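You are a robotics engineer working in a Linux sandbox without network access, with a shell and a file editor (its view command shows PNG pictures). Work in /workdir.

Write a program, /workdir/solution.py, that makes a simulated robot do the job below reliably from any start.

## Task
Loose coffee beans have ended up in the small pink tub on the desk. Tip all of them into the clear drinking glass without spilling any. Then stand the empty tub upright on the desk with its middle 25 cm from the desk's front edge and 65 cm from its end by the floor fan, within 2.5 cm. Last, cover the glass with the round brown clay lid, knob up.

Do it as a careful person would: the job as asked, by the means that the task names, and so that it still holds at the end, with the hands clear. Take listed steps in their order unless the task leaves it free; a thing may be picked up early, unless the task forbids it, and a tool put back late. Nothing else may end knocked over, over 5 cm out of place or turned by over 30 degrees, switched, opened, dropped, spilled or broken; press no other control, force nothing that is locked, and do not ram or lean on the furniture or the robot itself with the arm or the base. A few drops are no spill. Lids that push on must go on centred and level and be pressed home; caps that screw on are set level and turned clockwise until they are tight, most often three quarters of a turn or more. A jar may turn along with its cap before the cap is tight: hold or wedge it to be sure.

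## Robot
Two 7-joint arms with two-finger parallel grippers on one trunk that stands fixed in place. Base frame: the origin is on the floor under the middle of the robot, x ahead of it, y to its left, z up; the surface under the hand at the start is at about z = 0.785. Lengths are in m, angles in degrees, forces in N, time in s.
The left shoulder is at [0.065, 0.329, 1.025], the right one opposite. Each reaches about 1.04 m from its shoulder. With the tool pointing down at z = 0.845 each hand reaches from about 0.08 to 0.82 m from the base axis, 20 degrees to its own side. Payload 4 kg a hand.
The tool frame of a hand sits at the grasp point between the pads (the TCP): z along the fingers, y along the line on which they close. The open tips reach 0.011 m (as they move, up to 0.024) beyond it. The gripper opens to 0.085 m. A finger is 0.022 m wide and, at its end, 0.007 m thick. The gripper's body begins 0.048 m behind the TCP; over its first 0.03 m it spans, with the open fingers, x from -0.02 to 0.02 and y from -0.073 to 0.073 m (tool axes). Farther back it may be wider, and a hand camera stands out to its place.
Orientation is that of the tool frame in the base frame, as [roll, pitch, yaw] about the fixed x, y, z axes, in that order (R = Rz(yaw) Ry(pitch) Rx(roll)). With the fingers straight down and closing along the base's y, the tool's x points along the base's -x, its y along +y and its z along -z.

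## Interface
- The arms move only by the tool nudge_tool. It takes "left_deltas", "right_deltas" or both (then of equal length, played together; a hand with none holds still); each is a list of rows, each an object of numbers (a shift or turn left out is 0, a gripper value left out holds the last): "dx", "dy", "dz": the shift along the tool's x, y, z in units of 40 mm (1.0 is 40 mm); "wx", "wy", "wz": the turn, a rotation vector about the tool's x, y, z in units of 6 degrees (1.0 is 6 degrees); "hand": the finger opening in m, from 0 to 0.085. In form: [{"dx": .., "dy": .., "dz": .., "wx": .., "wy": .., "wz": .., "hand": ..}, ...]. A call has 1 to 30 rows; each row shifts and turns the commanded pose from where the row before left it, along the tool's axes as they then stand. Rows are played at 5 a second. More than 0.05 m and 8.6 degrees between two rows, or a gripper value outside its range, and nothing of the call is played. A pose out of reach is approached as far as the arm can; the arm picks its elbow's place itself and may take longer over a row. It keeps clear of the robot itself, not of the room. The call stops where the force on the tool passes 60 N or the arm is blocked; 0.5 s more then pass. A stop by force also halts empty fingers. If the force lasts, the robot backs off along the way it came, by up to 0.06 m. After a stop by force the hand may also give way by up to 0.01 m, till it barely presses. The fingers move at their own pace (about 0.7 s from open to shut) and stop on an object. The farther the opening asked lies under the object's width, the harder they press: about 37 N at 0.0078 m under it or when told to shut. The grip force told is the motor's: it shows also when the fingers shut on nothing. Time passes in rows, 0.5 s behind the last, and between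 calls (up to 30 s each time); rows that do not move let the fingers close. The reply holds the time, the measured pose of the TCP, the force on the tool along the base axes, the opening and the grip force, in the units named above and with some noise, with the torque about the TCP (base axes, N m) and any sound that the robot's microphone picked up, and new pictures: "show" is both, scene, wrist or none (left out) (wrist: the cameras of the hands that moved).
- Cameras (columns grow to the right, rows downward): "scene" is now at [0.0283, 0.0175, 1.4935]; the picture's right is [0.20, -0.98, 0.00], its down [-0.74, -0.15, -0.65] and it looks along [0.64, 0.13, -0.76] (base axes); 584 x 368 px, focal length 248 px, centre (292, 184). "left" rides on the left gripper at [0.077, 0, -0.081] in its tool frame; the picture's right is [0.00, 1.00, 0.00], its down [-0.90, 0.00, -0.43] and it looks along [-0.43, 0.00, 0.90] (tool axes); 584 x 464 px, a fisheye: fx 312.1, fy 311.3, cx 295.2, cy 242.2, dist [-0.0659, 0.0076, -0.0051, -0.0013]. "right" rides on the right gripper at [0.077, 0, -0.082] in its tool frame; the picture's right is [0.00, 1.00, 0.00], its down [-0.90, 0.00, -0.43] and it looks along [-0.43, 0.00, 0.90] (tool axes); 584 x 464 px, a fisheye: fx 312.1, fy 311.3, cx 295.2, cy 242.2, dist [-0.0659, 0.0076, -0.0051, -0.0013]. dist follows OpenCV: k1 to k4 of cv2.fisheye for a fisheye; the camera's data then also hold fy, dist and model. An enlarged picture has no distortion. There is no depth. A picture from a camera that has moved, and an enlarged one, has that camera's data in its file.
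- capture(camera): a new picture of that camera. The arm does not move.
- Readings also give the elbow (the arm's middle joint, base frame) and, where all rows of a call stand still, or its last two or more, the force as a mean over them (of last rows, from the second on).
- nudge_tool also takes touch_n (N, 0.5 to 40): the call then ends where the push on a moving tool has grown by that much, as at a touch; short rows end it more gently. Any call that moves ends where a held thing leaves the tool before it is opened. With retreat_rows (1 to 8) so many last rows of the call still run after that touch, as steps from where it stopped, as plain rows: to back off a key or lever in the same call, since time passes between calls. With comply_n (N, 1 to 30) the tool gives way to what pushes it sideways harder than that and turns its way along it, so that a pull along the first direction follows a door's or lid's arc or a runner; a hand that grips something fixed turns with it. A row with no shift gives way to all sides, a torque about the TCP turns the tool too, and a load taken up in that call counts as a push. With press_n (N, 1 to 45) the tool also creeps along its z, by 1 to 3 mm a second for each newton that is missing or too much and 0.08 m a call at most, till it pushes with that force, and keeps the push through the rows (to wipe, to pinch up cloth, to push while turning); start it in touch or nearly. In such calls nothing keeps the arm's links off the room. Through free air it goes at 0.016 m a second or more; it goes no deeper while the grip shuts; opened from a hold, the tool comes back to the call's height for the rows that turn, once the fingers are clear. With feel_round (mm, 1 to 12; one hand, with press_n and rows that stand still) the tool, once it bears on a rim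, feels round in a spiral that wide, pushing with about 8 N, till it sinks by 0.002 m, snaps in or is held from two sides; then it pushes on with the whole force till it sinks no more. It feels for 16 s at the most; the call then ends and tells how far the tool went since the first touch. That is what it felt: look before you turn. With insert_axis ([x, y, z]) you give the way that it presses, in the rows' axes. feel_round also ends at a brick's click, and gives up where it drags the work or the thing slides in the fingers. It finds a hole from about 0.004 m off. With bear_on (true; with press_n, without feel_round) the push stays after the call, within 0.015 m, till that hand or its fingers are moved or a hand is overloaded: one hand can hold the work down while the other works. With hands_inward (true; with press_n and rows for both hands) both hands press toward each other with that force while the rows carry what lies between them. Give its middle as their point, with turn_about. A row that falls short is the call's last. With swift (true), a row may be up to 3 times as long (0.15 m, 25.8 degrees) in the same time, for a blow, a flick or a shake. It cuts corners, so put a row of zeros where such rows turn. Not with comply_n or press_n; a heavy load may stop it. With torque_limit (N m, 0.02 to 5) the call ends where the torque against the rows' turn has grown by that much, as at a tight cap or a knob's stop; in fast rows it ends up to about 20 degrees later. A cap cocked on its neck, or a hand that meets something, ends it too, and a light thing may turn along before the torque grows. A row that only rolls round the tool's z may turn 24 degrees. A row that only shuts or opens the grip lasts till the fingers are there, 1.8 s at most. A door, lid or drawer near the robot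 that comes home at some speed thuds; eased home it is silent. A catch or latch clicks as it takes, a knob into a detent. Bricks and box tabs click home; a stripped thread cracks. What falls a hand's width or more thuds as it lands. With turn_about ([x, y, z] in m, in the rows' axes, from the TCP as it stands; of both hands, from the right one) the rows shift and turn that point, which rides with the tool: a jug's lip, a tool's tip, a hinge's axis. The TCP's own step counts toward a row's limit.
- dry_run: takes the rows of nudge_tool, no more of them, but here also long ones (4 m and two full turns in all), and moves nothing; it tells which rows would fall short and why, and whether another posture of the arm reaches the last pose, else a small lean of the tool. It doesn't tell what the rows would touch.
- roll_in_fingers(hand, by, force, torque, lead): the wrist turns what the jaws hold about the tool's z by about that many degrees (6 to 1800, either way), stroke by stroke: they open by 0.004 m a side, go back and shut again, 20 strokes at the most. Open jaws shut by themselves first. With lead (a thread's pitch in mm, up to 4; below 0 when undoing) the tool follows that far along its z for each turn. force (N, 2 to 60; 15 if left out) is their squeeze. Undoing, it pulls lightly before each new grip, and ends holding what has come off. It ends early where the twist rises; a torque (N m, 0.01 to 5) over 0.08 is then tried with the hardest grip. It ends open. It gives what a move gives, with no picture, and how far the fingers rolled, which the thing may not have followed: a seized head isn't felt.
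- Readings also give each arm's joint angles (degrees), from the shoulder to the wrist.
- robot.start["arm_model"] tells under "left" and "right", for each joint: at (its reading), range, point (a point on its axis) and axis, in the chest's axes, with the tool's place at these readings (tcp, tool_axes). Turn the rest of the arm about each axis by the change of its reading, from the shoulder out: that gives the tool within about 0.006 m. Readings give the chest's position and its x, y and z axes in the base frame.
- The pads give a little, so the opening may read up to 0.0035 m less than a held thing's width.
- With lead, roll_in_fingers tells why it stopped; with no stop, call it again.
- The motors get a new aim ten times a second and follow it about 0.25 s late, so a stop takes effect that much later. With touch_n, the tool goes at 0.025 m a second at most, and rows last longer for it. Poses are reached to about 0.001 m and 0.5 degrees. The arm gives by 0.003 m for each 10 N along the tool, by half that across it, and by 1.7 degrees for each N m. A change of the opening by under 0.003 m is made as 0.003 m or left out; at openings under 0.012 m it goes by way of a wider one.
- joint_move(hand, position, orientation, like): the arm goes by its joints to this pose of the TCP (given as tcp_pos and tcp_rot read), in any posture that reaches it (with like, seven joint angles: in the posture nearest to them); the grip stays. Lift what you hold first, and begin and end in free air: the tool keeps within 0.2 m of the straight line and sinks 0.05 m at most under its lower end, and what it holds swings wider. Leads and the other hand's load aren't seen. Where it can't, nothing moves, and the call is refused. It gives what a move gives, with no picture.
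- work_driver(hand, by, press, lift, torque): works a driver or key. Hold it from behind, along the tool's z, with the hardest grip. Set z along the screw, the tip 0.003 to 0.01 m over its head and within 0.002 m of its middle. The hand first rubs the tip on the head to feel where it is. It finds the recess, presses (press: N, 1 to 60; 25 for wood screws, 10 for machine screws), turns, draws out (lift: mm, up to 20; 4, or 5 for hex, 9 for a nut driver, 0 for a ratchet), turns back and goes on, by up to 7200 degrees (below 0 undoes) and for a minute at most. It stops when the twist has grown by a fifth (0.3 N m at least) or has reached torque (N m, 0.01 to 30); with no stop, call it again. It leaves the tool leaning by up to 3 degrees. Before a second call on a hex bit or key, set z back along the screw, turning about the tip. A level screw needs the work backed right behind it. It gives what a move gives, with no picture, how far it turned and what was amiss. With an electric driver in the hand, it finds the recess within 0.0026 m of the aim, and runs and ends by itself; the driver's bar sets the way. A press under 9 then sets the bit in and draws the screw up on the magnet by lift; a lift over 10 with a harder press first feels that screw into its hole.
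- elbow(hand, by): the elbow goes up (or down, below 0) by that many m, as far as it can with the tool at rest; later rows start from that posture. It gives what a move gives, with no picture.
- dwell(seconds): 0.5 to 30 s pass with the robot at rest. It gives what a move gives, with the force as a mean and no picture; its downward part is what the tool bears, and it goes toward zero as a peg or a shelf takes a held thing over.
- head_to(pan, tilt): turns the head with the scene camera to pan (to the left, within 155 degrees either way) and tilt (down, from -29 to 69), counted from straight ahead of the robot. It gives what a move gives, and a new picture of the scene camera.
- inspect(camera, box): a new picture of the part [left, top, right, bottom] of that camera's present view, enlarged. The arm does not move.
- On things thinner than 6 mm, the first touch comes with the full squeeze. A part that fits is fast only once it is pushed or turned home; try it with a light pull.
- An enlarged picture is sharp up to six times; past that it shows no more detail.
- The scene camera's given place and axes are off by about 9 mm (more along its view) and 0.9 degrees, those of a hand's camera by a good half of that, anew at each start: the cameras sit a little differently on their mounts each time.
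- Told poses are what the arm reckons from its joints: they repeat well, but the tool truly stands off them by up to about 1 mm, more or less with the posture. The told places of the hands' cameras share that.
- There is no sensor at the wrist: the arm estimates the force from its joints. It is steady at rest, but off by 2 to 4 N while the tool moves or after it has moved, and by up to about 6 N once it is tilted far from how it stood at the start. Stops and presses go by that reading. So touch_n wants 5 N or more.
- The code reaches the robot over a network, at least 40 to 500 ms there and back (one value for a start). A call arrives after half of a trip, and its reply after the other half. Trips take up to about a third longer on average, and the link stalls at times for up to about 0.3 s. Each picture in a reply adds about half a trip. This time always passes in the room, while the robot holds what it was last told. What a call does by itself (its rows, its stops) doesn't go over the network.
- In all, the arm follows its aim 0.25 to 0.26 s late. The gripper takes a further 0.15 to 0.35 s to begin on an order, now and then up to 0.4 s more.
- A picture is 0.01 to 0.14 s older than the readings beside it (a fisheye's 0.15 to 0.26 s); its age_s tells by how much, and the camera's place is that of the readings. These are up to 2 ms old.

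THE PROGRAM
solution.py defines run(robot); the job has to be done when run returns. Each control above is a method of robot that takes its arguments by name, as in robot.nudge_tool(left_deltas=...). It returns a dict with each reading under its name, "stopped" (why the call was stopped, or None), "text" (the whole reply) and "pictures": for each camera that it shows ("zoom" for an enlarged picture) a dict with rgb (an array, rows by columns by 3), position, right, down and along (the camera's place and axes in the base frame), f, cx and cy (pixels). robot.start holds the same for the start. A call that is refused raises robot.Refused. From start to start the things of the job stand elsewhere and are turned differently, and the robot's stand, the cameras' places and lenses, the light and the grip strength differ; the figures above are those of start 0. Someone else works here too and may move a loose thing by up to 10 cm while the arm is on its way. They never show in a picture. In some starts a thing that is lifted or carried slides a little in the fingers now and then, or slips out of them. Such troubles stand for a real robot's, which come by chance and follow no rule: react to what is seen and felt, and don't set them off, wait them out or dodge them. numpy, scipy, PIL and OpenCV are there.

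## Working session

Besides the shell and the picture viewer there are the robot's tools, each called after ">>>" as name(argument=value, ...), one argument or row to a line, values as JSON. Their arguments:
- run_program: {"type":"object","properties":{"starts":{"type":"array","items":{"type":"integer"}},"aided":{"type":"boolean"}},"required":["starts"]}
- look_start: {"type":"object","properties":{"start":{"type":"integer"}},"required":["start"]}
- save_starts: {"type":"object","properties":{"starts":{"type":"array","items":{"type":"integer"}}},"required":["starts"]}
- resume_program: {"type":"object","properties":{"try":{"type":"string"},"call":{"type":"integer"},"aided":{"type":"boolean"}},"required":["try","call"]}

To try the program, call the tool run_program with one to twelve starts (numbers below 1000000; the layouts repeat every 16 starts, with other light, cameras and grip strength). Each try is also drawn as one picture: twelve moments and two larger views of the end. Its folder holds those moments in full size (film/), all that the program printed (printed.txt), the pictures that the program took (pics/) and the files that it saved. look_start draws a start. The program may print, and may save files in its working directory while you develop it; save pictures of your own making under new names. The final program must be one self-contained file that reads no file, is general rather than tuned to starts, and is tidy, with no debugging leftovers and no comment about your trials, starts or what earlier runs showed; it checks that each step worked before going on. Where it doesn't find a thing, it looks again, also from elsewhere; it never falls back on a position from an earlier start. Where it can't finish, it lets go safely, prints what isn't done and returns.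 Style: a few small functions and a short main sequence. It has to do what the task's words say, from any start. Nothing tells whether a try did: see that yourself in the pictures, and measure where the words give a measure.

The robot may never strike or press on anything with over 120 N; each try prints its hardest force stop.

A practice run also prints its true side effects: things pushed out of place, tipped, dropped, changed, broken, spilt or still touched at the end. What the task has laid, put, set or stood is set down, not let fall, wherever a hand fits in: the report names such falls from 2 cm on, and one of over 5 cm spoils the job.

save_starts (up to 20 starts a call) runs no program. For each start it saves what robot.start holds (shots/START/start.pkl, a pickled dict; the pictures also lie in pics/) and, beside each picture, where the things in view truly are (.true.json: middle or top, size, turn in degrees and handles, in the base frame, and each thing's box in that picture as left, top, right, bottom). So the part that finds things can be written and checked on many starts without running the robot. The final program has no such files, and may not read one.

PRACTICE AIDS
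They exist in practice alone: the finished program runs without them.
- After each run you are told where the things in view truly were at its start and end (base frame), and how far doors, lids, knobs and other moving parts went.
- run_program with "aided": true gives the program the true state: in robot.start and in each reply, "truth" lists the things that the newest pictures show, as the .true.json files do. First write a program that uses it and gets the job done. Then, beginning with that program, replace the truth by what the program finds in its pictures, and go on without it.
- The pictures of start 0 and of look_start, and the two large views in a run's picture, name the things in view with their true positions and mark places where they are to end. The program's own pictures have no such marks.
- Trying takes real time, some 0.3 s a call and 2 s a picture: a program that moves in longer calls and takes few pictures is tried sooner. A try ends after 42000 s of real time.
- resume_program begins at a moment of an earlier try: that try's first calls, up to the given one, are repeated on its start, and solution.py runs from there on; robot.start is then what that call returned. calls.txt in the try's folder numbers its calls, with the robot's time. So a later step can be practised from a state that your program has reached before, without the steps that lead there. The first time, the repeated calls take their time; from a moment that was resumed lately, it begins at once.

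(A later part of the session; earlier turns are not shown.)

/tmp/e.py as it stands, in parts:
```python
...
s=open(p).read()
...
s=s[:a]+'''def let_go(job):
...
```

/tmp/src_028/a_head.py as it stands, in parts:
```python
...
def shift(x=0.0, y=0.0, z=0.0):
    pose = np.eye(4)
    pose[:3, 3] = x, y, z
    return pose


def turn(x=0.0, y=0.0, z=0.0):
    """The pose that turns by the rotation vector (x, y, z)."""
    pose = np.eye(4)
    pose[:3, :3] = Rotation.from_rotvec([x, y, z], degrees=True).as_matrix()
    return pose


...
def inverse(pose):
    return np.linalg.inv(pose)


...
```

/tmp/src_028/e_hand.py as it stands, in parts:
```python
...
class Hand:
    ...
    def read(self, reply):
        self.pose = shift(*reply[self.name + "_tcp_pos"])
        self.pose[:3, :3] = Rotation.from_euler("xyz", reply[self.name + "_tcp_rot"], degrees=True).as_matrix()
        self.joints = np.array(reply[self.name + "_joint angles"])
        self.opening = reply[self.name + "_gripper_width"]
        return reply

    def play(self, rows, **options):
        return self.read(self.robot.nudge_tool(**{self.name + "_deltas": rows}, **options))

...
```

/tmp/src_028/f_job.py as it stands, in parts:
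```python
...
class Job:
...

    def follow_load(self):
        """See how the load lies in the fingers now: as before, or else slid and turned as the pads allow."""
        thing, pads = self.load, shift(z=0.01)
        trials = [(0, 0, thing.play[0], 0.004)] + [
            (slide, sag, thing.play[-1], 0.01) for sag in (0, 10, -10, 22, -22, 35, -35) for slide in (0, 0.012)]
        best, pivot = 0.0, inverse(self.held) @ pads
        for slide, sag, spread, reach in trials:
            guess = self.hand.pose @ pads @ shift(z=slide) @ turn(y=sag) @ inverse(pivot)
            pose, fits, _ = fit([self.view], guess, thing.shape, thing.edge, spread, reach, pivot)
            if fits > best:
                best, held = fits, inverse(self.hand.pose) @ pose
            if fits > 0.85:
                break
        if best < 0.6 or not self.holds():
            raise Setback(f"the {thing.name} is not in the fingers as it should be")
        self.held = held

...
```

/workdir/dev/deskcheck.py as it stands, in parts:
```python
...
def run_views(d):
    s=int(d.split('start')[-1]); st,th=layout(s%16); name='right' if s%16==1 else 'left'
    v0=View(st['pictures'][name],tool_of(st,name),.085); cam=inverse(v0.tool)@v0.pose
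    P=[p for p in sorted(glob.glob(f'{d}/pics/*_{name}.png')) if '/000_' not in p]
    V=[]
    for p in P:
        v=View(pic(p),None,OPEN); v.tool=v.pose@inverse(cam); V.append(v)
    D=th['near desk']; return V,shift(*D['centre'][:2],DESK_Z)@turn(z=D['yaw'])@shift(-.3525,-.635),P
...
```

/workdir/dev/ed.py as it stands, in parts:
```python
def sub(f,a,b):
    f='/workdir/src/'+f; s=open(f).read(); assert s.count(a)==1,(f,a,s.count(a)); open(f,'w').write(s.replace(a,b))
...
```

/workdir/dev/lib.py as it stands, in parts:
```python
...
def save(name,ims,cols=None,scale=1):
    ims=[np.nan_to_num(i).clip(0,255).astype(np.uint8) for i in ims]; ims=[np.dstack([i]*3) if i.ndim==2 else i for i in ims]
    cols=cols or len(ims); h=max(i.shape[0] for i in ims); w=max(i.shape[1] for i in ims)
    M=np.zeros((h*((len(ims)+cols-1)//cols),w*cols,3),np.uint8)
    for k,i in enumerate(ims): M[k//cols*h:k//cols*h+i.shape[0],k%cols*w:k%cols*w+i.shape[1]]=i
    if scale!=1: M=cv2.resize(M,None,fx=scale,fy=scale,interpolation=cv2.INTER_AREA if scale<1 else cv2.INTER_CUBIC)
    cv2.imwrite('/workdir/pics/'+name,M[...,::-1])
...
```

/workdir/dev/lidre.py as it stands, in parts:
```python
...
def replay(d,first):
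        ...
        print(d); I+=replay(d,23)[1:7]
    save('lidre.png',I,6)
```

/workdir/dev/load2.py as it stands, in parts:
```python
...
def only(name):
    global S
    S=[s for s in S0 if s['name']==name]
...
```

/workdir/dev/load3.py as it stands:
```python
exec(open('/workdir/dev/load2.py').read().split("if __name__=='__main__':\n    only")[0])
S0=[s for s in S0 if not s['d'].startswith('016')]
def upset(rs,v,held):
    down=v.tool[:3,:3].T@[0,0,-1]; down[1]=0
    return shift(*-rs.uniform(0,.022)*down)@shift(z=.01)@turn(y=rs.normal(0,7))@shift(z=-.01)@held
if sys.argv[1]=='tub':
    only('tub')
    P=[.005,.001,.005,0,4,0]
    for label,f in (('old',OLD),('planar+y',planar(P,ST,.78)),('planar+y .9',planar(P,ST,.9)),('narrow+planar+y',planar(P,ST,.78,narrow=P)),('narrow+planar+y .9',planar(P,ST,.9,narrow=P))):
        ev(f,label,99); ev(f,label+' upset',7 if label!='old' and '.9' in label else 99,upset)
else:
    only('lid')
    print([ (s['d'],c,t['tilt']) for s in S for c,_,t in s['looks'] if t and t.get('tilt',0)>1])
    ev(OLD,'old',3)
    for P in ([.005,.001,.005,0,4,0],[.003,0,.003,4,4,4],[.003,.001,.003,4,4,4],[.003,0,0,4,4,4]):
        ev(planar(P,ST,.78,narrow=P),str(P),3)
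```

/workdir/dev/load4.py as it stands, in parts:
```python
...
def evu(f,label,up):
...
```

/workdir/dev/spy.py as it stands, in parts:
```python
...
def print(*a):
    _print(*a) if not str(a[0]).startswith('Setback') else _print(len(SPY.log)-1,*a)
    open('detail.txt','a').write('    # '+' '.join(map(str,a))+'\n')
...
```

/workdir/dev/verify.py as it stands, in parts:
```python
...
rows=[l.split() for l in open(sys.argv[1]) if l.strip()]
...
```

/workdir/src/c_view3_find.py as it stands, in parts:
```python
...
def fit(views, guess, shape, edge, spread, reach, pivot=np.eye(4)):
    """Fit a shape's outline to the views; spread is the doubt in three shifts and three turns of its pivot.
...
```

```bash
cd /workdir && python3 - <<'E'
import sys; sys.path.insert(0,'dev')
from ed import *
sub('e_hand.py' if 'def follow_load' in open('src/e_hand.py').read() else 'f_job.py', """            if fits > best:
                best, held = fits, inverse(self.hand.pose) @ pose
            if fits > 0.85:
                break""","""            if fits > best + 0.1:
                best, held = fits, inverse(self.hand.pose) @ pose
            if best > 0.85:
                break""")
sub('e_hand.py' if 'def follow_load' in open('src/e_hand.py').read() else 'f_job.py', '''"""See how the load lies in the fingers now: as before, or else slid and turned as the pads allow."""''',
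 '''"""See how the load lies in the fingers now: as before, or slid and turned if that fits clearly better."""''')
E
dev/build.sh final; head -5 dev/lib.py; head -3 dev/deskcheck.py; (time python3 dev/load4.py lid) 2>&1 | tail -20
```

```text
1115 solution.py
import sys,pickle,glob,os,time
sys.path.insert(0,'/workdir/dev')
from layouts import layout
for n in sorted(glob.glob('/workdir/src/*.py')):
    if 'main' not in n: exec(compile(open(n).read(),n,'exec'))
exec(open('/workdir/dev/lib.py').read())
import json
from PIL import Image
    018_start61 63 lid [ 1. -1.  1.] 3.5 0 1.0
new 116 mm [1.3 2.  2.6 2.7] deg [0.8 1.6 2.4 3.5] fit [1. 1. 1.] 2s
old upset 116 mm [ 2.1  4.4  9.9 12.3] deg [ 2.6  8.8 16.7 26.4] lost 0
new upset 116 mm [ 1.6  3.   6.6 10.1] deg [ 1.2  2.9 10.9 16.2] lost 0

real	0m12.504s
user	0m11.045s
sys	0m1.435s
```

```bash
cd /workdir && (time timeout 560 python3 dev/load4.py tub) 2>&1 | tail -20
```

```text
    017_start45 33 tub [-4. -4. -1.] -0.5 116 1.0
    017_start45 39 tub [ 3. -2. -4.] -0.7 8 1.0
    020_start70 41 tub [-3. -4. -3.] 1.0 0 1.0
    020_start70 44 tub [-3. -3. -3.] 0.3 0 1.0
    020_start70 56 tub [-3. -4. -3.] 0.3 0 1.0
    020_start70 87 tub [-3. -4. -3.] -0.2 1 1.0
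    020_start70 91 tub [-3. -4. -4.] 0.0 1 1.0
    020_start70 95 tub [-3. -4. -4.] 0.6 1 1.0
    020_start70 99 tub [-2. -4. -3.] -0.4 1 1.0
new 349 mm [1.5 3.  5.9 6.6] deg [0.4 0.9 1.5 2.6] fit [1. 1. 1.] 6s
old upset 349 mm [  1.8   3.9  22.7 111. ] deg [ 0.6  1.6 15.3 53.7] lost 0
new upset 349 mm [ 1.6  3.2  6.3 19.3] deg [0.4 1.  1.7 9.6] lost 0
032 1.0 slide [-1. -1.  1.] turn [ 0.  -0.5 -0. ] mid [0.388 0.824 0.841] tilt 1
053 1.0 slide [-5. -1. 10.] turn [-0.   4.1  0. ] mid [0.165 0.672 0.98 ] tilt 134
059 1.0 slide [-12.  -0.  24.] turn [-0.   4.7  0. ] mid [0.436 0.561 0.827] tilt 4
063 1.0 slide [-12.  -0.  25.] turn [-0.   4.9  0. ] mid [0.438 0.565 0.83 ] tilt 10

real	0m46.878s
user	0m45.671s
sys	0m0.611s
```

```bash
cd /workdir && cat > dev/load5.py <<'E'
exec(open('/workdir/dev/load4.py').read().split("only(sys.argv[1])")[0])
def variant2(margin,slides,enough=.85,pz=.01):
    def f(v,thing,held):
        pads=shift(z=pz); trials=[(0,0,thing.play[0],.004)]+[(s,g,thing.play[-1],.01) for g in (0,10,-10,22,-22,35,-35) for s in slides]
        best,pivot,out=0,inverse(held)@pads,held
        for slide,sag,spread,reach in trials:
            guess=v.tool@pads@shift(z=slide)@turn(y=sag)@inverse(pivot)
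            pose,fits,_=fit([v],guess,thing.shape,thing.edge,spread,reach,pivot)
            if fits>best+margin: best,out=fits,inverse(v.tool)@pose
            if best>enough: break
        return out,best
    return f
only(sys.argv[1]); up=upset if sys.argv[1]=='tub' else lidupset
if sys.argv[1]=='lid':
    print([(s['d'],c,t['tilt']) for s in S for c,_,t in s['looks'] if t and t.get('tilt',0)>1])
    for m in (0,.05,.08,.1):
        for sl in ((0,),(0,.012)):
            for pz in (.01,.016): evu(variant2(m,sl,pz=pz),f'{m} {sl} {pz}',up)
else:
    for m in (0,.05,.08,.1): evu(variant2(m,(0,.012)),f'{m}',up)
E
python3 dev/load5.py lid; python3 dev/load5.py tub
```

```text
[('017_start34', 61, 3), ('017_start39', 80, 2), ('017_start43', 56, 13), ('017_start43', 58, 12), ('017_start43', 61, 3), ('017_start44', 64, 2), ('017_start44', 67, 2), ('017_start45', 54, 3), ('017_start45', 56, 2), ('017_start46', 64, 2), ('017_start46', 67, 2), ('017_start47', 76, 2), ('017_start47', 78, 2), ('017_start47', 81, 2), ('017_start48', 65, 5), ('017_start48', 67, 2), ('017_start50', 62, 4), ('017_start50', 64, 2), ('018_start47', 63, 2), ('018_start53', 56, 2), ('018_start53', 58, 4), ('018_start54', 58, 2), ('018_start54', 60, 2), ('018_start54', 63, 2), ('018_start56', 58, 2), ('018_start57', 58, 2), ('018_start59', 58, 8), ('018_start59', 60, 4), ('018_start59', 63, 3), ('018_start60', 60, 6), ('018_start61', 60, 8), ('019_start66', 56, 2), ('019_start66', 58, 2), ('019_start66', 61, 2), ('23_start117', 58, 10), ('23_start117', 60, 10), ('23_start117', 63, 10)]
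0 (0,) 0.01 116 mm [ 1.6  3.   6.6 10.1] deg [ 1.2  3.2 10.9 16.2] lost 0
0 (0,) 0.016 116 mm [ 1.7  3.   6.7 10.2] deg [ 1.1  2.8 11.  15.7] lost 0
0 (0, 0.012) 0.01 116 mm [ 1.6  3.   6.6 10.1] deg [ 1.2  3.2 10.9 16.2] lost 0
0 (0, 0.012) 0.016 116 mm [ 1.7  3.   6.7 10.2] deg [ 1.1  2.8 11.  15.7] lost 0
0.05 (0,) 0.01 116 mm [ 1.6  3.   6.6 10.1] deg [ 1.2  3.2 10.9 16.2] lost 0
0.05 (0,) 0.016 116 mm [ 1.7  3.   6.7 10.2] deg [ 1.1  2.8 11.  15.7] lost 0
0.05 (0, 0.012) 0.01 116 mm [ 1.6  3.   6.6 10.1] deg [ 1.2  3.2 10.9 16.2] lost 0
0.05 (0, 0.012) 0.016 116 mm [ 1.7  3.   6.7 10.2] deg [ 1.1  2.8 11.  15.7] lost 0
0.08 (0,) 0.01 116 mm [ 1.6  3.   6.6 10.1] deg [ 1.2  2.9 10.9 16.2] lost 0
0.08 (0,) 0.016 116 mm [ 1.7  3.   6.7 10.2] deg [ 1.1  2.8 11.  15.7] lost 0
0.08 (0, 0.012) 0.01 116 mm [ 1.6  3.   6.6 10.1] deg [ 1.2  2.9 10.9 16.2] lost 0
0.08 (0, 0.012) 0.016 116 mm [ 1.7  3.   6.7 10.2] deg [ 1.1  2.8 11.  15.7] lost 0
0.1 (0,) 0.01 116 mm [ 1.6  3.   6.6 10.1] deg [ 1.2  2.9 10.9 16.2] lost 0
0.1 (0,) 0.016 116 mm [ 1.7  3.   6.7 10.2] deg [ 1.1  2.8 11.  15.7] lost 0
0.1 (0, 0.012) 0.01 116 mm [ 1.6  3.   6.6 10.1] deg [ 1.2  2.9 10.9 16.2] lost 0
0.1 (0, 0.012) 0.016 116 mm [ 1.7  3.   6.7 10.2] deg [ 1.1  2.8 11.  15.7] lost 0
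0 349 mm [ 1.6  3.2  6.3 19.3] deg [0.4 1.  1.7 9.6] lost 0
0.05 349 mm [ 1.6  3.2  6.3 19.3] deg [0.4 1.  1.7 9.6] lost 0
0.08 349 mm [ 1.6  3.2  6.3 19.3] deg [0.4 1.  1.7 9.6] lost 0
0.1 349 mm [ 1.6  3.2  6.3 19.3] deg [0.4 1.  1.7 9.6] lost 0
```

```bash
cd /workdir && python3 - <<'E'
__name__='x'
exec(open('/workdir/dev/lidre.py').read())
V,true,P=run_views('runs/029_start162')
i=[k for k,p in enumerate(P) if '098_' in p][0]
I=replay('runs/029_start162',i)[1:7]
for d in ('runs/028_start145','runs/028_start147'):
    print(d); I+=replay(d,23)[1:7]
save('lidre.png',I,6)
E
```

```text
/098_left.png knob-goal mm [-136. -499.  -89.] tilt 0.5 own yaw -0.0 in pads [ 0.5  0.  16.3] glass None 0.0
/100_left.png knob-goal mm [-47. -79.  31.] tilt 0.2 own yaw -0.0 in pads [ 0.8  0.  16.5] glass [-1. -0.] 1.0
/102_left.png knob-goal mm [-2. -0. 25.] tilt 0.5 own yaw 0.1 in pads [ 0.7 -0.1 16.3] glass None 0.0
/106_left.png knob-goal mm [-1. -0.  2.] tilt 0.7 own yaw 0.0 in pads [ 0.7 -0.2 16.1] glass None 0.0
/109_left.png knob-goal mm [ -1. -83.  36.] tilt 18.9 own yaw -0.0 in pads [ 0.6 -0.1 16.2] glass [-2. -1.] 1.0
/112_left.png knob-goal mm [-2.  8. 30.] tilt 19.8 own yaw -0.0 in pads [ 0.7 -0.  16.4] glass None 0.0
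/115_left.png knob-goal mm [-2.  8. 10.] tilt 18.5 own yaw -0.0 in pads [ 0.6 -0.  16.6] glass None 0.0
/118_left.png knob-goal mm [-2. 26. 79.] tilt 14.4 own yaw -3.3 in pads [10.4  0.4 16.4] glass None 0.0
/121_left.png lost
runs/028_start145
075_right.png knob-goal mm [-237. -261.  -90.] tilt 0.4 own yaw 0.2 in pads [-1.2  0.2 16.7] glass None 0.0
078_right.png knob-goal mm [-43.  81.  30.] tilt 4.4 own yaw 1.6 in pads [-1.2 -0.6 16.4] glass [-0. -0.] 1.0
080_right.png knob-goal mm [-1.  0. 27.] tilt 1.5 own yaw 1.7 in pads [-1.4 -0.7 16.1] glass None 0.0
084_right.png knob-goal mm [-0. -0.  1.] tilt 0.9 own yaw 1.8 in pads [-1.3 -0.7 16. ] glass None 0.0
087_right.png knob-goal mm [-62.  67.  25.] tilt 20.6 own yaw 1.7 in pads [-1.  -0.6 16. ] glass [-0. -1.] 0.92
089_right.png knob-goal mm [ 8. -6. 32.] tilt 20.8 own yaw 1.7 in pads [-0.4 -0.6 16.1] glass None 0.0
093_right.png knob-goal mm [ 8. -6.  7.] tilt 15.0 own yaw 2.3 in pads [ 0.1 -0.9 16.1] glass None 0.0
097_right.png knob-goal mm [-68.  58.  29.] tilt 2.4 own yaw 2.9 in pads [-0.3 -1.1 16.4] glass [-1. -0.] 1.0
099_right.png knob-goal mm [-1.  0. 26.] tilt 1.3 own yaw 3.0 in pads [-0.6 -1.2 16.3] glass None 0.0
102_right.png knob-goal mm [-1. -0.  1.] tilt 0.8 own yaw 3.0 in pads [-0.6 -1.2 16.3] glass None 0.0
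106_right.png lost
runs/028_start147
/076_left.png knob-goal mm [ -83. -537.  -89.] tilt 1.8 own yaw -0.4 in pads [-1.4 -1.2 15.6] glass None 0.0
/078_left.png knob-goal mm [-44. -84.  32.] tilt 8.1 own yaw -2.0 in pads [-0.9 -0.5 15.4] glass [-0. -1.] 1.0
/081_left.png knob-goal mm [-1.  0. 22.] tilt 3.1 own yaw -1.9 in pads [-0.7 -0.6 15.3] glass None 0.0
/084_left.png knob-goal mm [-3. -1.  4.] tilt 4.5 own yaw -2.1 in pads [-1.  -0.7 15.2] glass None 0.0
/088_left.png knob-goal mm [-57. -74.  26.] tilt 3.6 own yaw -2.0 in pads [-0.8 -0.7 15.3] glass [ 0. -1.] 1.0
/090_left.png knob-goal mm [-3. -1. 22.] tilt 3.7 own yaw -2.1 in pads [-0.9 -0.8 15.3] glass None 0.0
/094_left.png knob-goal mm [-3. -1.  3.] tilt 2.8 own yaw -2.1 in pads [-1.  -0.9 15.1] glass None 0.0
/097_left.png knob-goal mm [-59. -70.  26.] tilt 2.6 own yaw -2.1 in pads [-0.6 -0.8 15.1] glass [-0. -1.] 1.0
/099_left.png knob-goal mm [-2. -1. 21.] tilt 2.1 own yaw -2.2 in pads [-0.7 -0.9 15.1] glass None 0.0
/103_left.png knob-goal mm [-2. -1.  2.] tilt 1.2 own yaw -2.1 in pads [-0.7 -0.8 15. ] glass None 0.0
/106_left.png knob-goal mm [-63. -69.  26.] tilt 0.7 own yaw -2.0 in pads [-0.6 -0.9 14.9] glass [-0. -1.] 1.0
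/109_left.png knob-goal mm [-2. -2. 22.] tilt 0.9 own yaw -2.1 in pads [-1.  -0.9 15. ] glass None 0.0
/112_left.png knob-goal mm [-1. -2.  2.] tilt 0.8 own yaw -2.2 in pads [-0.7 -0.7 15. ] glass None 0.0
/115_left.png knob-goal mm [ -2. -16.  73.] tilt 31.0 own yaw -7.1 in pads [ 8.5  0.3 12.6] glass None 0.0
/118_left.png lost
```

View /workdir/pics/lidre.png

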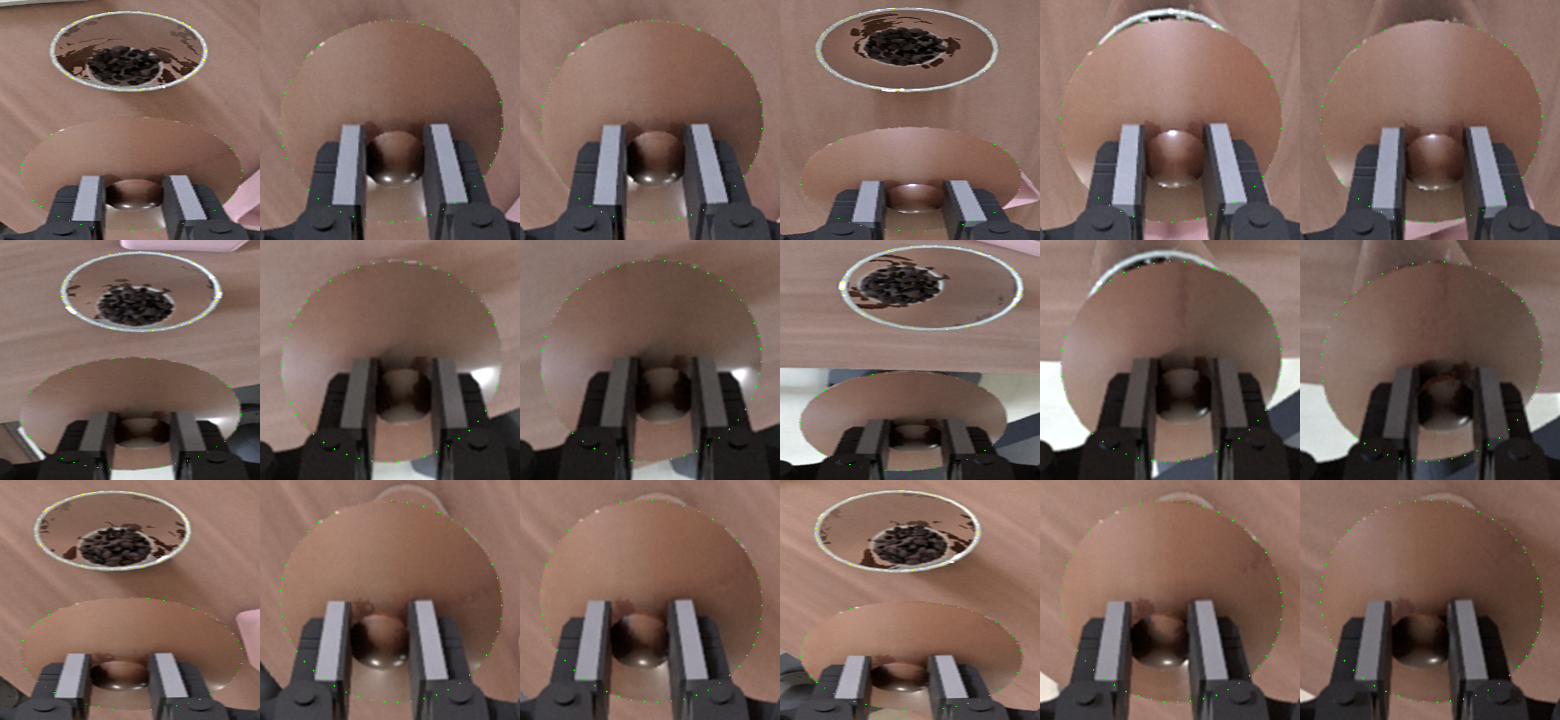

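>>> run_program(
  starts=[173,174,175,176,178,179,180,181,182,183,184,193],
  aided=false,
)

```text
start 173: the program ran to its end; ended at 223 s after 68 calls; force stops 0; side effects: none; picture: runs/030_start173/film.png
truly, at the start (base frame, m): clip tub middle [0.955, 0.431, 0.812], turned 0.0 degrees; drinking glass middle [0.502, 0.284, 0.845], turned -43.0 degrees; near desk middle [0.802, 0.175, 0.392], turned 0.0 degrees; teapot lid middle [0.57, -0.016, 0.8], turned -130.0 degrees
truly, at the end (base frame, m): clip tub middle [0.697, 0.193, 0.812], turned -75.0 degrees; drinking glass middle [0.502, 0.284, 0.845], turned -43.0 degrees; near desk middle [0.802, 0.175, 0.392], turned 0.0 degrees; teapot lid middle [0.502, 0.283, 0.92], turned -100.0 degrees; study lamp shade middle [0.84, 0.248, 1.136], turned to -70.0 degrees (shut -70.0, open 10.0); school atlas middle [0.615, 0.65, 0.792], turned 62.0 degrees; school book middle [0.925, 0.63, 0.812], turned -6.0 degrees; school book middle [0.933, 0.64, 0.801], turned -1.0 degrees; school book middle [0.925, 0.65, 0.79], turned 4.0 degrees; wooden toy house middle [1.098, 0.41, 0.976], turned 0.0 degrees; desk organiser middle [1.1, 0.59, 0.86], turned -90.0 degrees
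truly, parts that move: study lamp shade turns from -70 (shut) to 10 (open) degrees: -70 at the start, -70 to -70 on the way, -70 at the end; study lamp switch slides from 0 (shut) to 14 (open) mm: 0 at the start, 0 to 0 on the way, 0 at the end; clock winding key turns from 0 (shut) to 360 (open) degrees: -0 at the start, -0 to -0 on the way, -0 at the end
Done.

start 174: the program ran to its end; ended at 184 s after 74 calls; force stops 0; side effects: none; picture: runs/030_start174/film.png
truly, at the start (base frame, m): clip tub middle [0.871, 0.125, 0.812], turned 0.0 degrees; drinking glass middle [0.73, 0.326, 0.845], turned 95.0 degrees; near desk middle [0.852, 0.125, 0.392], turned 0.0 degrees; teapot lid middle [0.611, -0.134, 0.8], turned 10.0 degrees
truly, at the end (base frame, m): clip tub middle [0.751, 0.139, 0.812], turned -30.0 degrees; drinking glass middle [0.73, 0.326, 0.845], turned 95.0 degrees; near desk middle [0.852, 0.125, 0.392], turned 0.0 degrees; teapot lid middle [0.729, 0.326, 0.92], turned 85.0 degrees; study lamp shade middle [0.89, 0.198, 1.136], turned to -70.0 degrees (shut -70.0, open 10.0); ballpoint pen middle [0.835, -0.14, 0.79], turned 65.0 degrees; alarm clock middle [1.03, -0.02, 0.869], turned -50.0 degrees; clock winding key middle [1.064, 0.008, 0.853], turned to -0.0 degrees (shut 0.0, open 360.0)
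truly, parts that move: study lamp shade turns from -70 (shut) to 10 (open) degrees: -70 at the start, -70 to -70 on the way, -70 at the end; clock winding key turns from 0 (shut) to 360 (open) degrees: -0 at the start, -0 to -0 on the way, -0 at the end; study lamp switch slides from 0 (shut) to 14 (open) mm: 0 at the start, 0 to 0 on the way, 0 at the end
Setback: the lid is not where it was expected.
Done.

start 175: the program ran to its end; ended at 183 s after 68 calls; force stops 0; side effects: none; picture: runs/030_start175/film.png
truly, at the start (base frame, m): clip tub middle [0.863, 0.43, 0.812], turned 0.0 degrees; drinking glass middle [0.5, 0.319, 0.845], turned 174.0 degrees; near desk middle [0.802, 0.175, 0.392], turned 0.0 degrees; teapot lid middle [0.569, 0.183, 0.8], turned -11.0 degrees
truly, at the end (base frame, m): clip tub middle [0.701, 0.192, 0.812], turned -75.0 degrees; drinking glass middle [0.5, 0.319, 0.845], turned 174.0 degrees; near desk middle [0.802, 0.175, 0.392], turned 0.0 degrees; teapot lid middle [0.5, 0.319, 0.92], turned 19.0 degrees; study lamp shade middle [0.84, 0.248, 1.136], turned to -70.0 degrees (shut -70.0, open 10.0); school atlas middle [0.615, 0.65, 0.792], turned 62.0 degrees; school book middle [0.925, 0.63, 0.812], turned -6.0 degrees; school book middle [0.933, 0.64, 0.801], turned -1.0 degrees; school book middle [0.925, 0.65, 0.79], turned 4.0 degrees; wooden toy house middle [1.098, 0.41, 0.976], turned 0.0 degrees; desk organiser middle [1.1, 0.59, 0.86], turned -90.0 degrees
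truly, parts that move: study lamp shade turns from -70 (shut) to 10 (open) degrees: -70 at the start, -70 to -70 on the way, -70 at the end; study lamp switch slides from 0 (shut) to 14 (open) mm: 0 at the start, 0 to 0 on the way, 0 at the end; clock winding key turns from 0 (shut) to 360 (open) degrees: -0 at the start, -0 to -0 on the way, -0 at the end
Done.

start 176: the program ran to its end; ended at 169 s after 68 calls; force stops 0; side effects: none; picture: runs/030_start176/film.png
truly, at the start (base frame, m): clip tub middle [0.857, 0.339, 0.812], turned 0.0 degrees; drinking glass middle [0.681, 0.377, 0.845], turned -8.0 degrees; near desk middle [0.802, 0.175, 0.392], turned 0.0 degrees; teapot lid middle [0.548, 0.182, 0.8], turned -110.0 degrees
truly, at the end (base frame, m): clip tub middle [0.703, 0.192, 0.812], turned 15.0 degrees; drinking glass middle [0.681, 0.377, 0.845], turned -8.0 degrees; near desk middle [0.802, 0.175, 0.392], turned 0.0 degrees; teapot lid middle [0.681, 0.377, 0.92], turned -109.0 degrees; study lamp shade middle [0.84, 0.248, 1.136], turned to -70.0 degrees (shut -70.0, open 10.0); ballpoint pen middle [0.785, -0.09, 0.79], turned 65.0 degrees
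truly, parts that move: study lamp shade turns from -70 (shut) to 10 (open) degrees: -70 at the start, -70 to -70 on the way, -70 at the end; clock winding key turns from 0 (shut) to 360 (open) degrees: -0 at the start, -0 to -0 on the way, -0 at the end; study lamp switch slides from 0 (shut) to 14 (open) mm: 0 at the start, 0 to 0 on the way, 0 at the end
Done.

start 178: the program ran to its end; ended at 189 s after 68 calls; force stops 0; side effects: none; picture: runs/030_start178/film.png
truly, at the start (base frame, m): clip tub middle [0.957, 0.196, 0.812], turned 0.0 degrees; drinking glass middle [0.659, 0.35, 0.845], turned -116.0 degrees; near desk middle [0.802, 0.125, 0.392], turned 0.0 degrees; teapot lid middle [0.524, -0.15, 0.8], turned -29.0 degrees
truly, at the end (base frame, m): clip tub middle [0.698, 0.142, 0.812], turned -30.0 degrees; drinking glass middle [0.659, 0.35, 0.845], turned -116.0 degrees; near desk middle [0.802, 0.125, 0.392], turned 0.0 degrees; teapot lid middle [0.659, 0.35, 0.92], turned 28.0 degrees; study lamp shade middle [0.84, 0.198, 1.136], turned to -70.0 degrees (shut -70.0, open 10.0); ballpoint pen middle [0.785, -0.14, 0.79], turned 65.0 degrees
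truly, parts that move: study lamp shade turns from -70 (shut) to 10 (open) degrees: -70 at the start, -70 to -70 on the way, -70 at the end; clock winding key turns from 0 (shut) to 360 (open) degrees: -0 at the start, -0 to -0 on the way, -0 at the end
Done.

start 179: the program ran to its end; ended at 186 s after 69 calls; force stops 0; side effects: none; picture: runs/030_start179/film.png
truly, at the start (base frame, m): clip tub middle [0.869, 0.342, 0.812], turned 0.0 degrees; drinking glass middle [0.672, 0.311, 0.845], turned 172.0 degrees; near desk middle [0.852, 0.125, 0.392], turned 0.0 degrees; teapot lid middle [0.589, -0.225, 0.8], turned -8.0 degrees
truly, at the end (base frame, m): clip tub middle [0.749, 0.141, 0.812], turned -75.0 degrees; drinking glass middle [0.672, 0.311, 0.845], turned 172.0 degrees; near desk middle [0.852, 0.125, 0.392], turned 0.0 degrees; teapot lid middle [0.672, 0.311, 0.92], turned 67.0 degrees; study lamp shade middle [0.89, 0.198, 1.136], turned to -70.0 degrees (shut -70.0, open 10.0); ballpoint pen middle [0.835, -0.14, 0.79], turned 65.0 degrees; alarm clock middle [1.03, -0.02, 0.869], turned -50.0 degrees; clock winding key middle [1.064, 0.008, 0.853], turned to -0.0 degrees (shut 0.0, open 360.0)
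truly, parts that move: study lamp shade turns from -70 (shut) to 10 (open) degrees: -70 at the start, -70 to -70 on the way, -70 at the end; study lamp switch slides from 0 (shut) to 14 (open) mm: 0 at the start, 0 to 0 on the way, 0 at the end; clock winding key turns from 0 (shut) to 360 (open) degrees: -0 at the start, -0 to -0 on the way, -0 at the end
Done.

start 180: the program ran to its end; ended at 186 s after 68 calls; force stops 0; side effects: none; picture: runs/030_start180/film.png
truly, at the start (base frame, m): clip tub middle [0.934, 0.329, 0.812], turned 0.0 degrees; drinking glass middle [0.57, 0.148, 0.845], turned 55.0 degrees; near desk middle [0.802, 0.125, 0.392], turned 0.0 degrees; teapot lid middle [0.657, 0.003, 0.8], turned -16.0 degrees
truly, at the end (base frame, m): clip tub middle [0.701, 0.143, 0.812], turned -60.0 degrees; drinking glass middle [0.57, 0.148, 0.845], turned 55.0 degrees; near desk middle [0.802, 0.125, 0.392], turned 0.0 degrees; teapot lid middle [0.569, 0.149, 0.92], turned -47.0 degrees; study lamp shade middle [0.84, 0.198, 1.136], turned to -70.0 degrees (shut -70.0, open 10.0); school atlas middle [0.615, 0.6, 0.792], turned 62.0 degrees; school book middle [0.925, 0.58, 0.812], turned -6.0 degrees; school book middle [0.933, 0.59, 0.801], turned -1.0 degrees; school book middle [0.925, 0.6, 0.79], turned 4.0 degrees; wooden toy house middle [1.098, 0.36, 0.976], turned 0.0 degrees; desk organiser middle [1.1, 0.54, 0.86], turned -90.0 degrees
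truly, parts that move: study lamp shade turns from -70 (shut) to 10 (open) degrees: -70 at the start, -70 to -70 on the way, -70 at the end; study lamp switch slides from 0 (shut) to 14 (open) mm: 0 at the start, 0 to 0 on the way, 0 at the end; clock winding key turns from 0 (shut) to 360 (open) degrees: -0 at the start, -0 to -0 on the way, -0 at the end
Done.

start 181: the program ran to its end; ended at 214 s after 76 calls; force stops 0; side effects: none; picture: runs/030_start181/film.png
truly, at the start (base frame, m): clip tub middle [0.388, 0.824, 0.812], turned 45.0 degrees; drinking glass middle [0.193, 0.661, 0.845], turned -163.0 degrees; near desk middle [0.515, 0.62, 0.392], turned 45.0 degrees; teapot lid middle [0.446, 0.293, 0.8], turned 118.0 degrees; study lamp shade middle [0.489, 0.698, 1.136], turned to -70.0 degrees (shut -70.0, open 10.0)
truly, at the end (base frame, m): clip tub middle [0.429, 0.56, 0.812], turned 30.0 degrees; drinking glass middle [0.193, 0.661, 0.845], turned -163.0 degrees; near desk middle [0.515, 0.62, 0.392], turned 45.0 degrees; teapot lid middle [0.194, 0.662, 0.92], turned -169.0 degrees; study lamp shade middle [0.489, 0.698, 1.136], turned to -70.0 degrees (shut -70.0, open 10.0); school atlas middle [0.046, 0.824, 0.792], turned 107.0 degrees; school book middle [0.28, 1.029, 0.812], turned 39.0 degrees; school book middle [0.278, 1.042, 0.801], turned 44.0 degrees; school book middle [0.265, 1.043, 0.79], turned 49.0 degrees; wooden toy house middle [0.557, 0.995, 0.976], turned 45.0 degrees
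truly, parts that move: study lamp shade turns from -70 (shut) to 10 (open) degrees: -70 at the start, -70 to -70 on the way, -70 at the end; study lamp switch slides from 0 (shut) to 14 (open) mm: 0 at the start, 0 to 0 on the way, 0 at the end; clock winding key turns from 0 (shut) to 360 (open) degrees: -0 at the start, -0 to -0 on the way, -0 at the end
Setback: the lid is not where it was expected.
Done.

start 182: the program ran to its end; ended at 192 s after 68 calls; force stops 0; side effects: none; picture: runs/030_start182/film.png
truly, at the start (base frame, m): clip tub middle [0.817, 0.099, 0.812], turned 0.0 degrees; drinking glass middle [0.517, 0.31, 0.845], turned -33.0 degrees; near desk middle [0.802, 0.125, 0.392], turned 0.0 degrees; teapot lid middle [0.534, -0.011, 0.8], turned -107.0 degrees; study lamp shade middle [0.84, 0.198, 1.136], turned to -70.0 degrees (shut -70.0, open 10.0)
truly, at the end (base frame, m): clip tub middle [0.702, 0.141, 0.812], turned -75.0 degrees; drinking glass middle [0.517, 0.31, 0.845], turned -33.0 degrees; near desk middle [0.802, 0.125, 0.392], turned 0.0 degrees; teapot lid middle [0.516, 0.311, 0.92], turned -47.0 degrees; study lamp shade middle [0.84, 0.198, 1.136], turned to -70.0 degrees (shut -70.0, open 10.0); ballpoint pen middle [0.785, -0.14, 0.79], turned 65.0 degrees; alarm clock middle [0.98, -0.02, 0.869], turned -50.0 degrees
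truly, parts that move: study lamp shade turns from -70 (shut) to 10 (open) degrees: -70 at the start, -70 to -70 on the way, -70 at the end; clock winding key turns from 0 (shut) to 360 (open) degrees: -0 at the start, -0 to -0 on the way, -0 at the end
Done.

start 183: the program ran to its end; ended at 197 s after 74 calls; force stops 0; side effects: none; picture: runs/030_start183/film.png
truly, at the start (base frame, m): clip tub middle [0.922, 0.14, 0.812], turned 0.0 degrees; drinking glass middle [0.508, 0.157, 0.845], turned 60.0 degrees; near desk middle [0.802, 0.125, 0.392], turned 0.0 degrees; teapot lid middle [0.498, 0.036, 0.8], turned -178.0 degrees
truly, at the end (base frame, m): clip tub middle [0.702, 0.142, 0.812], turned -60.0 degrees; drinking glass middle [0.508, 0.157, 0.845], turned 61.0 degrees; near desk middle [0.802, 0.125, 0.392], turned 0.0 degrees; teapot lid middle [0.508, 0.157, 0.92], turned -164.0 degrees; study lamp shade middle [0.84, 0.198, 1.136], turned to -70.0 degrees (shut -70.0, open 10.0); ballpoint pen middle [0.785, -0.14, 0.79], turned 65.0 degrees; alarm clock middle [0.98, -0.02, 0.869], turned -50.0 degrees; ballpoint pen middle [0.75, -0.28, 0.79], turned 110.0 degrees
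truly, parts that move: study lamp shade turns from -70 (shut) to 10 (open) degrees: -70 at the start, -70 to -70 on the way, -70 at the end; clock winding key turns from 0 (shut) to 360 (open) degrees: -0 at the start, -0 to -0 on the way, -0 at the end
Setback: the lid is not where it was expected.
Done.

start 184: the program ran to its end; ended at 198 s after 68 calls; force stops 0; side effects: none; picture: runs/030_start184/film.png
truly, at the start (base frame, m): clip tub middle [0.798, 0.257, 0.812], turned 0.0 degrees; drinking glass middle [0.505, 0.352, 0.845], turned -57.0 degrees; near desk middle [0.802, 0.125, 0.392], turned 0.0 degrees; teapot lid middle [0.673, -0.008, 0.8], turned 180.0 degrees
truly, at the end (base frame, m): clip tub middle [0.7, 0.141, 0.812], turned 0.0 degrees; drinking glass middle [0.505, 0.352, 0.845], turned -57.0 degrees; near desk middle [0.802, 0.125, 0.392], turned 0.0 degrees; teapot lid middle [0.506, 0.352, 0.92], turned -167.0 degrees; study lamp shade middle [0.84, 0.198, 1.136], turned to -70.0 degrees (shut -70.0, open 10.0); school atlas middle [0.615, 0.6, 0.792], turned 62.0 degrees; school book middle [0.925, 0.58, 0.812], turned -6.0 degrees; school book middle [0.933, 0.59, 0.801], turned -1.0 degrees; school book middle [0.925, 0.6, 0.79], turned 4.0 degrees; wooden toy house middle [1.098, 0.36, 0.976], turned 0.0 degrees; desk organiser middle [1.1, 0.54, 0.86], turned -90.0 degrees
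truly, parts that move: study lamp shade turns from -70 (shut) to 10 (open) degrees: -70 at the start, -70 to -70 on the way, -70 at the end; study lamp switch slides from 0 (shut) to 14 (open) mm: 0 at the start, 0 to 0 on the way, 0 at the end; clock winding key turns from 0 (shut) to 360 (open) degrees: -0 at the start, -0 to -0 on the way, -0 at the end
Done.

start 193: the program ran to its end; ended at 191 s after 68 calls; force stops 0; side effects: none; picture: runs/030_start193/film.png
truly, at the start (base frame, m): clip tub middle [0.605, -0.501, 0.812], turned -45.0 degrees; drinking glass middle [0.519, -0.291, 0.845], turned -177.0 degrees; near desk middle [0.62, -0.514, 0.392], turned -45.0 degrees; teapot lid middle [0.281, -0.549, 0.8], turned -2.0 degrees; study lamp shade middle [0.698, -0.489, 1.136], turned to -70.0 degrees (shut -70.0, open 10.0); ballpoint pen middle [0.421, -0.689, 0.79], turned 20.0 degrees
truly, at the end (base frame, m): clip tub middle [0.56, -0.431, 0.812], turned -105.0 degrees; drinking glass middle [0.519, -0.291, 0.845], turned -177.0 degrees; near desk middle [0.62, -0.514, 0.392], turned -45.0 degrees; teapot lid middle [0.519, -0.291, 0.92], turned 73.0 degrees; study lamp shade middle [0.698, -0.489, 1.136], turned to -70.0 degrees (shut -70.0, open 10.0); ballpoint pen middle [0.421, -0.689, 0.79], turned 20.0 degrees; alarm clock middle [0.643, -0.742, 0.869], turned -95.0 degrees; ballpoint pen middle [0.297, -0.764, 0.79], turned 65.0 degrees; mobile phone middle [0.46, -0.813, 0.789], turned -25.0 degrees; tape roll middle [0.548, -0.817, 0.8], turned -92.0 degrees; ballpoint pen middle [0.363, -0.815, 0.79], turned 45.0 degrees
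truly, parts that move: study lamp shade turns from -70 (shut) to 10 (open) degrees: -70 at the start, -70 to -70 on the way, -70 at the end; clock winding key turns from 0 (shut) to 360 (open) degrees: -0 at the start, -0 to -0 on the way, -0 at the end
Done.
```

```bash
cd /workdir && cat > /tmp/t030.txt <<'E'
030_start173 .697 .193 .502 .284 .502 .283 .802 .175 0
030_start174 .751 .139 .73 .326 .729 .326 .852 .125 0
030_start175 .701 .192 .5 .319 .5 .319 .802 .175 0
030_start176 .703 .192 .681 .377 .681 .377 .802 .175 0
030_start178 .698 .142 .659 .35 .659 .35 .802 .125 0
030_start179 .749 .141 .672 .311 .672 .311 .852 .125 0
030_start180 .701 .143 .57 .148 .569 .149 .802 .125 0
030_start181 .429 .56 .193 .661 .194 .662 .515 .62 45
030_start182 .702 .141 .517 .31 .516 .311 .802 .125 0
030_start183 .702 .142 .508 .157 .508 .157 .802 .125 0
030_start184 .7 .141 .505 .352 .506 .352 .802 .125 0
030_start193 .56 -.431 .519 -.291 .519 -.291 .62 -.514 -45
E
python3 dev/verify.py /tmp/t030.txt pics/verify_030.png
python3 - <<'E'
import glob
from PIL import Image, ImageDraw
W,H=250,199; rows=[]
for s in (174,181,183):
    ps=[p for p in sorted(glob.glob(f'/workdir/runs/030_start{s}/pics/*.png')) if 'scene' not in p and '/000_' not in p]
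    rows.append((s,ps[20:26]))
im=Image.new('RGB',(W*6,H*3))
for r,(s,ps) in enumerate(rows):
    for i,p in enumerate(ps):
        t=Image.open(p).convert('RGB').resize((W,H)); ImageDraw.Draw(t).text((3,3),f"{s} {p.split('/')[-1]}",fill=(255,255,0)); im.paste(t,(W*i,H*r))
im.save('/workdir/pics/m030.png')
E
cmp solution.py runs/030_start193/solution.py && echo same; grep -c "" solution.py; grep -n -i "spy\|debug\|open(\|pickle\|truth\|trial \|start [0-9]" solution.py
```

```text
030_start173 tub off spot mm [-3.  3.] 3.9 lid off glass mm 1.0
030_start174 tub off spot mm [ 2. -1.] 1.8 lid off glass mm 1.0
030_start175 tub off spot mm [1. 2.] 2.5 lid off glass mm 0.0
030_start176 tub off spot mm [3. 2.] 4.0 lid off glass mm 0.0
030_start178 tub off spot mm [-2.  2.] 2.5 lid off glass mm 0.0
030_start179 tub off spot mm [-0.  1.] 1.1 lid off glass mm 0.0
030_start180 tub off spot mm [1. 3.] 3.4 lid off glass mm 1.4
030_start181 tub off spot mm [-1.  3.] 3.5 lid off glass mm 1.4
030_start182 tub off spot mm [2. 1.] 2.7 lid off glass mm 1.4
030_start183 tub off spot mm [2. 2.] 3.2 lid off glass mm 0.0
030_start184 tub off spot mm [0. 1.] 1.1 lid off glass mm 1.0
030_start193 tub off spot mm [1. 1.] 1.9 lid off glass mm 0.0
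same
1115
```

View /workdir/pics/verify_030.png

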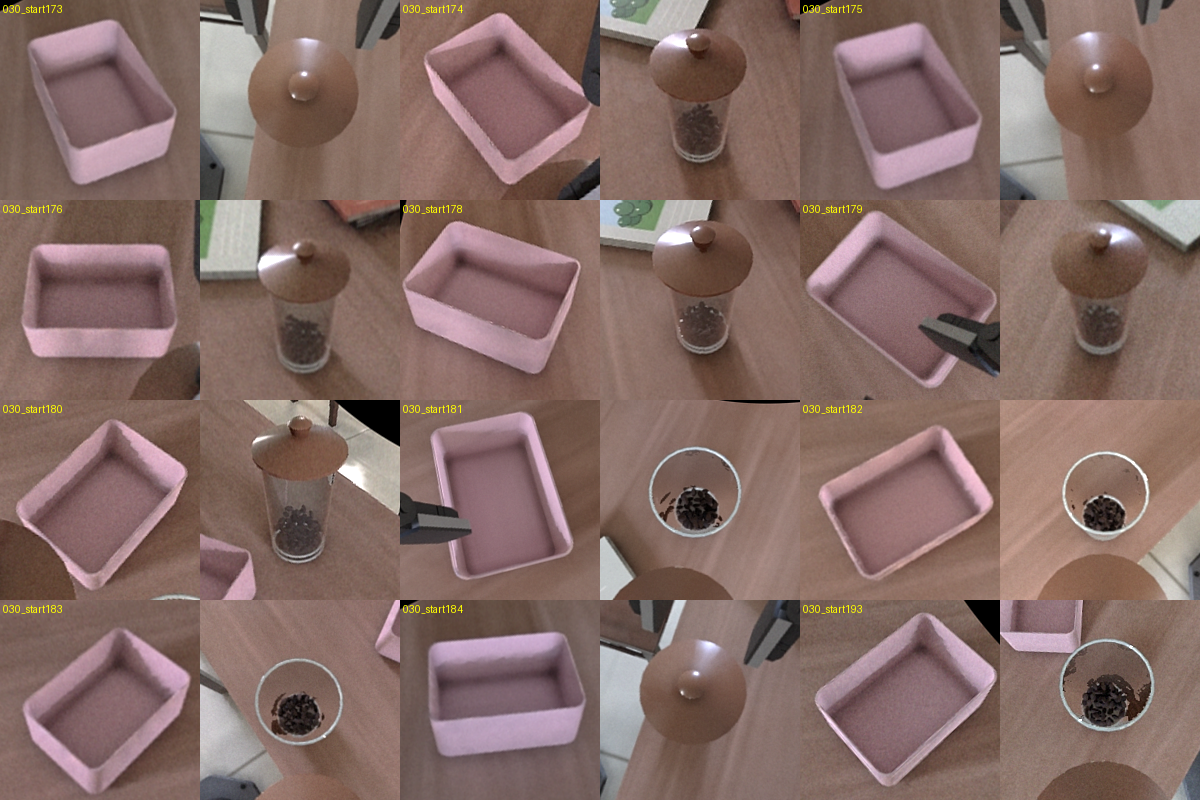

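View /workdir/pics/m030.png

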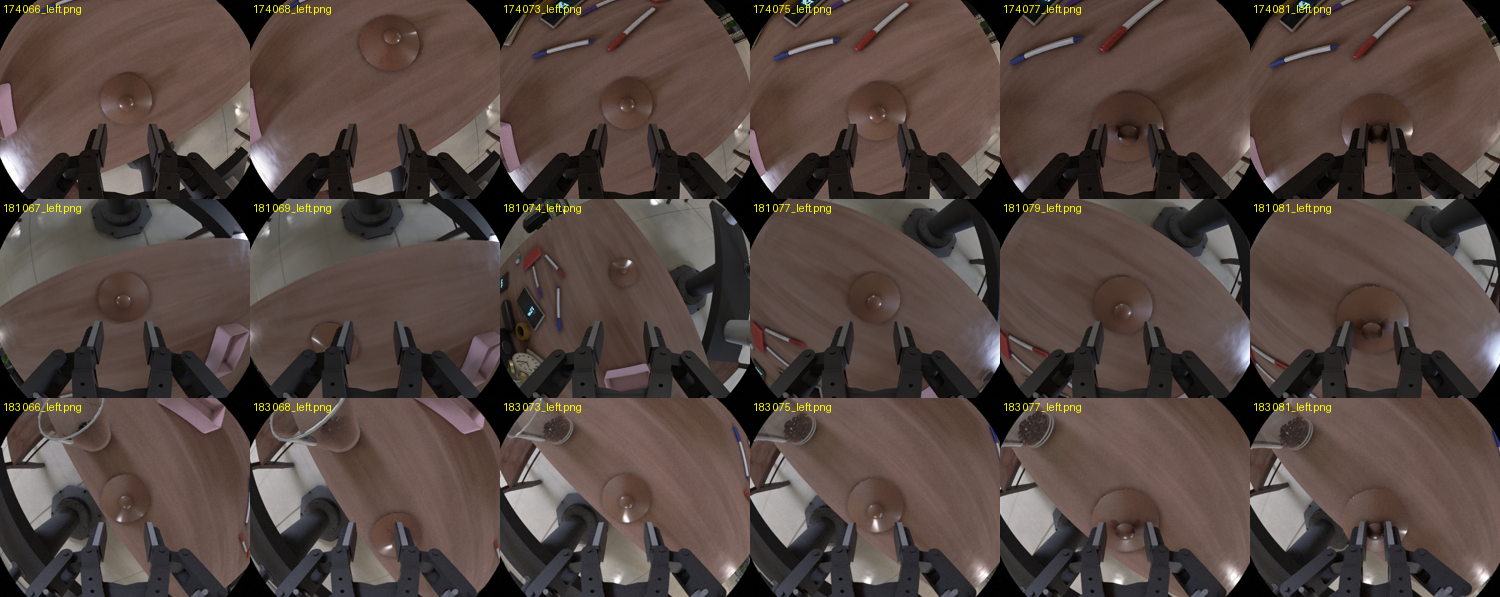

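```bash
cd /workdir && python3 - <<'E'
import glob
from PIL import Image, ImageDraw
W,H=400,318
im=Image.new('RGB',(W*3,H*2))
for i,s in enumerate((173,175,184)):
    ps=[p for p in sorted(glob.glob(f'/workdir/runs/030_start{s}/pics/*.png')) if 'scene' not in p and '/000_' not in p]
    for r,p in enumerate((ps[-5],ps[-1])):
        t=Image.open(p).convert('RGB').point(lambda v:min(255,int(v*1.4))).resize((W,H)); ImageDraw.Draw(t).text((3,3),f"{s} {p.split('/')[-1]}",fill=(255,255,0)); im.paste(t,(W*i,H*r))
im.save('/workdir/pics/m030b.png')
E
```

```text
(no output)
```

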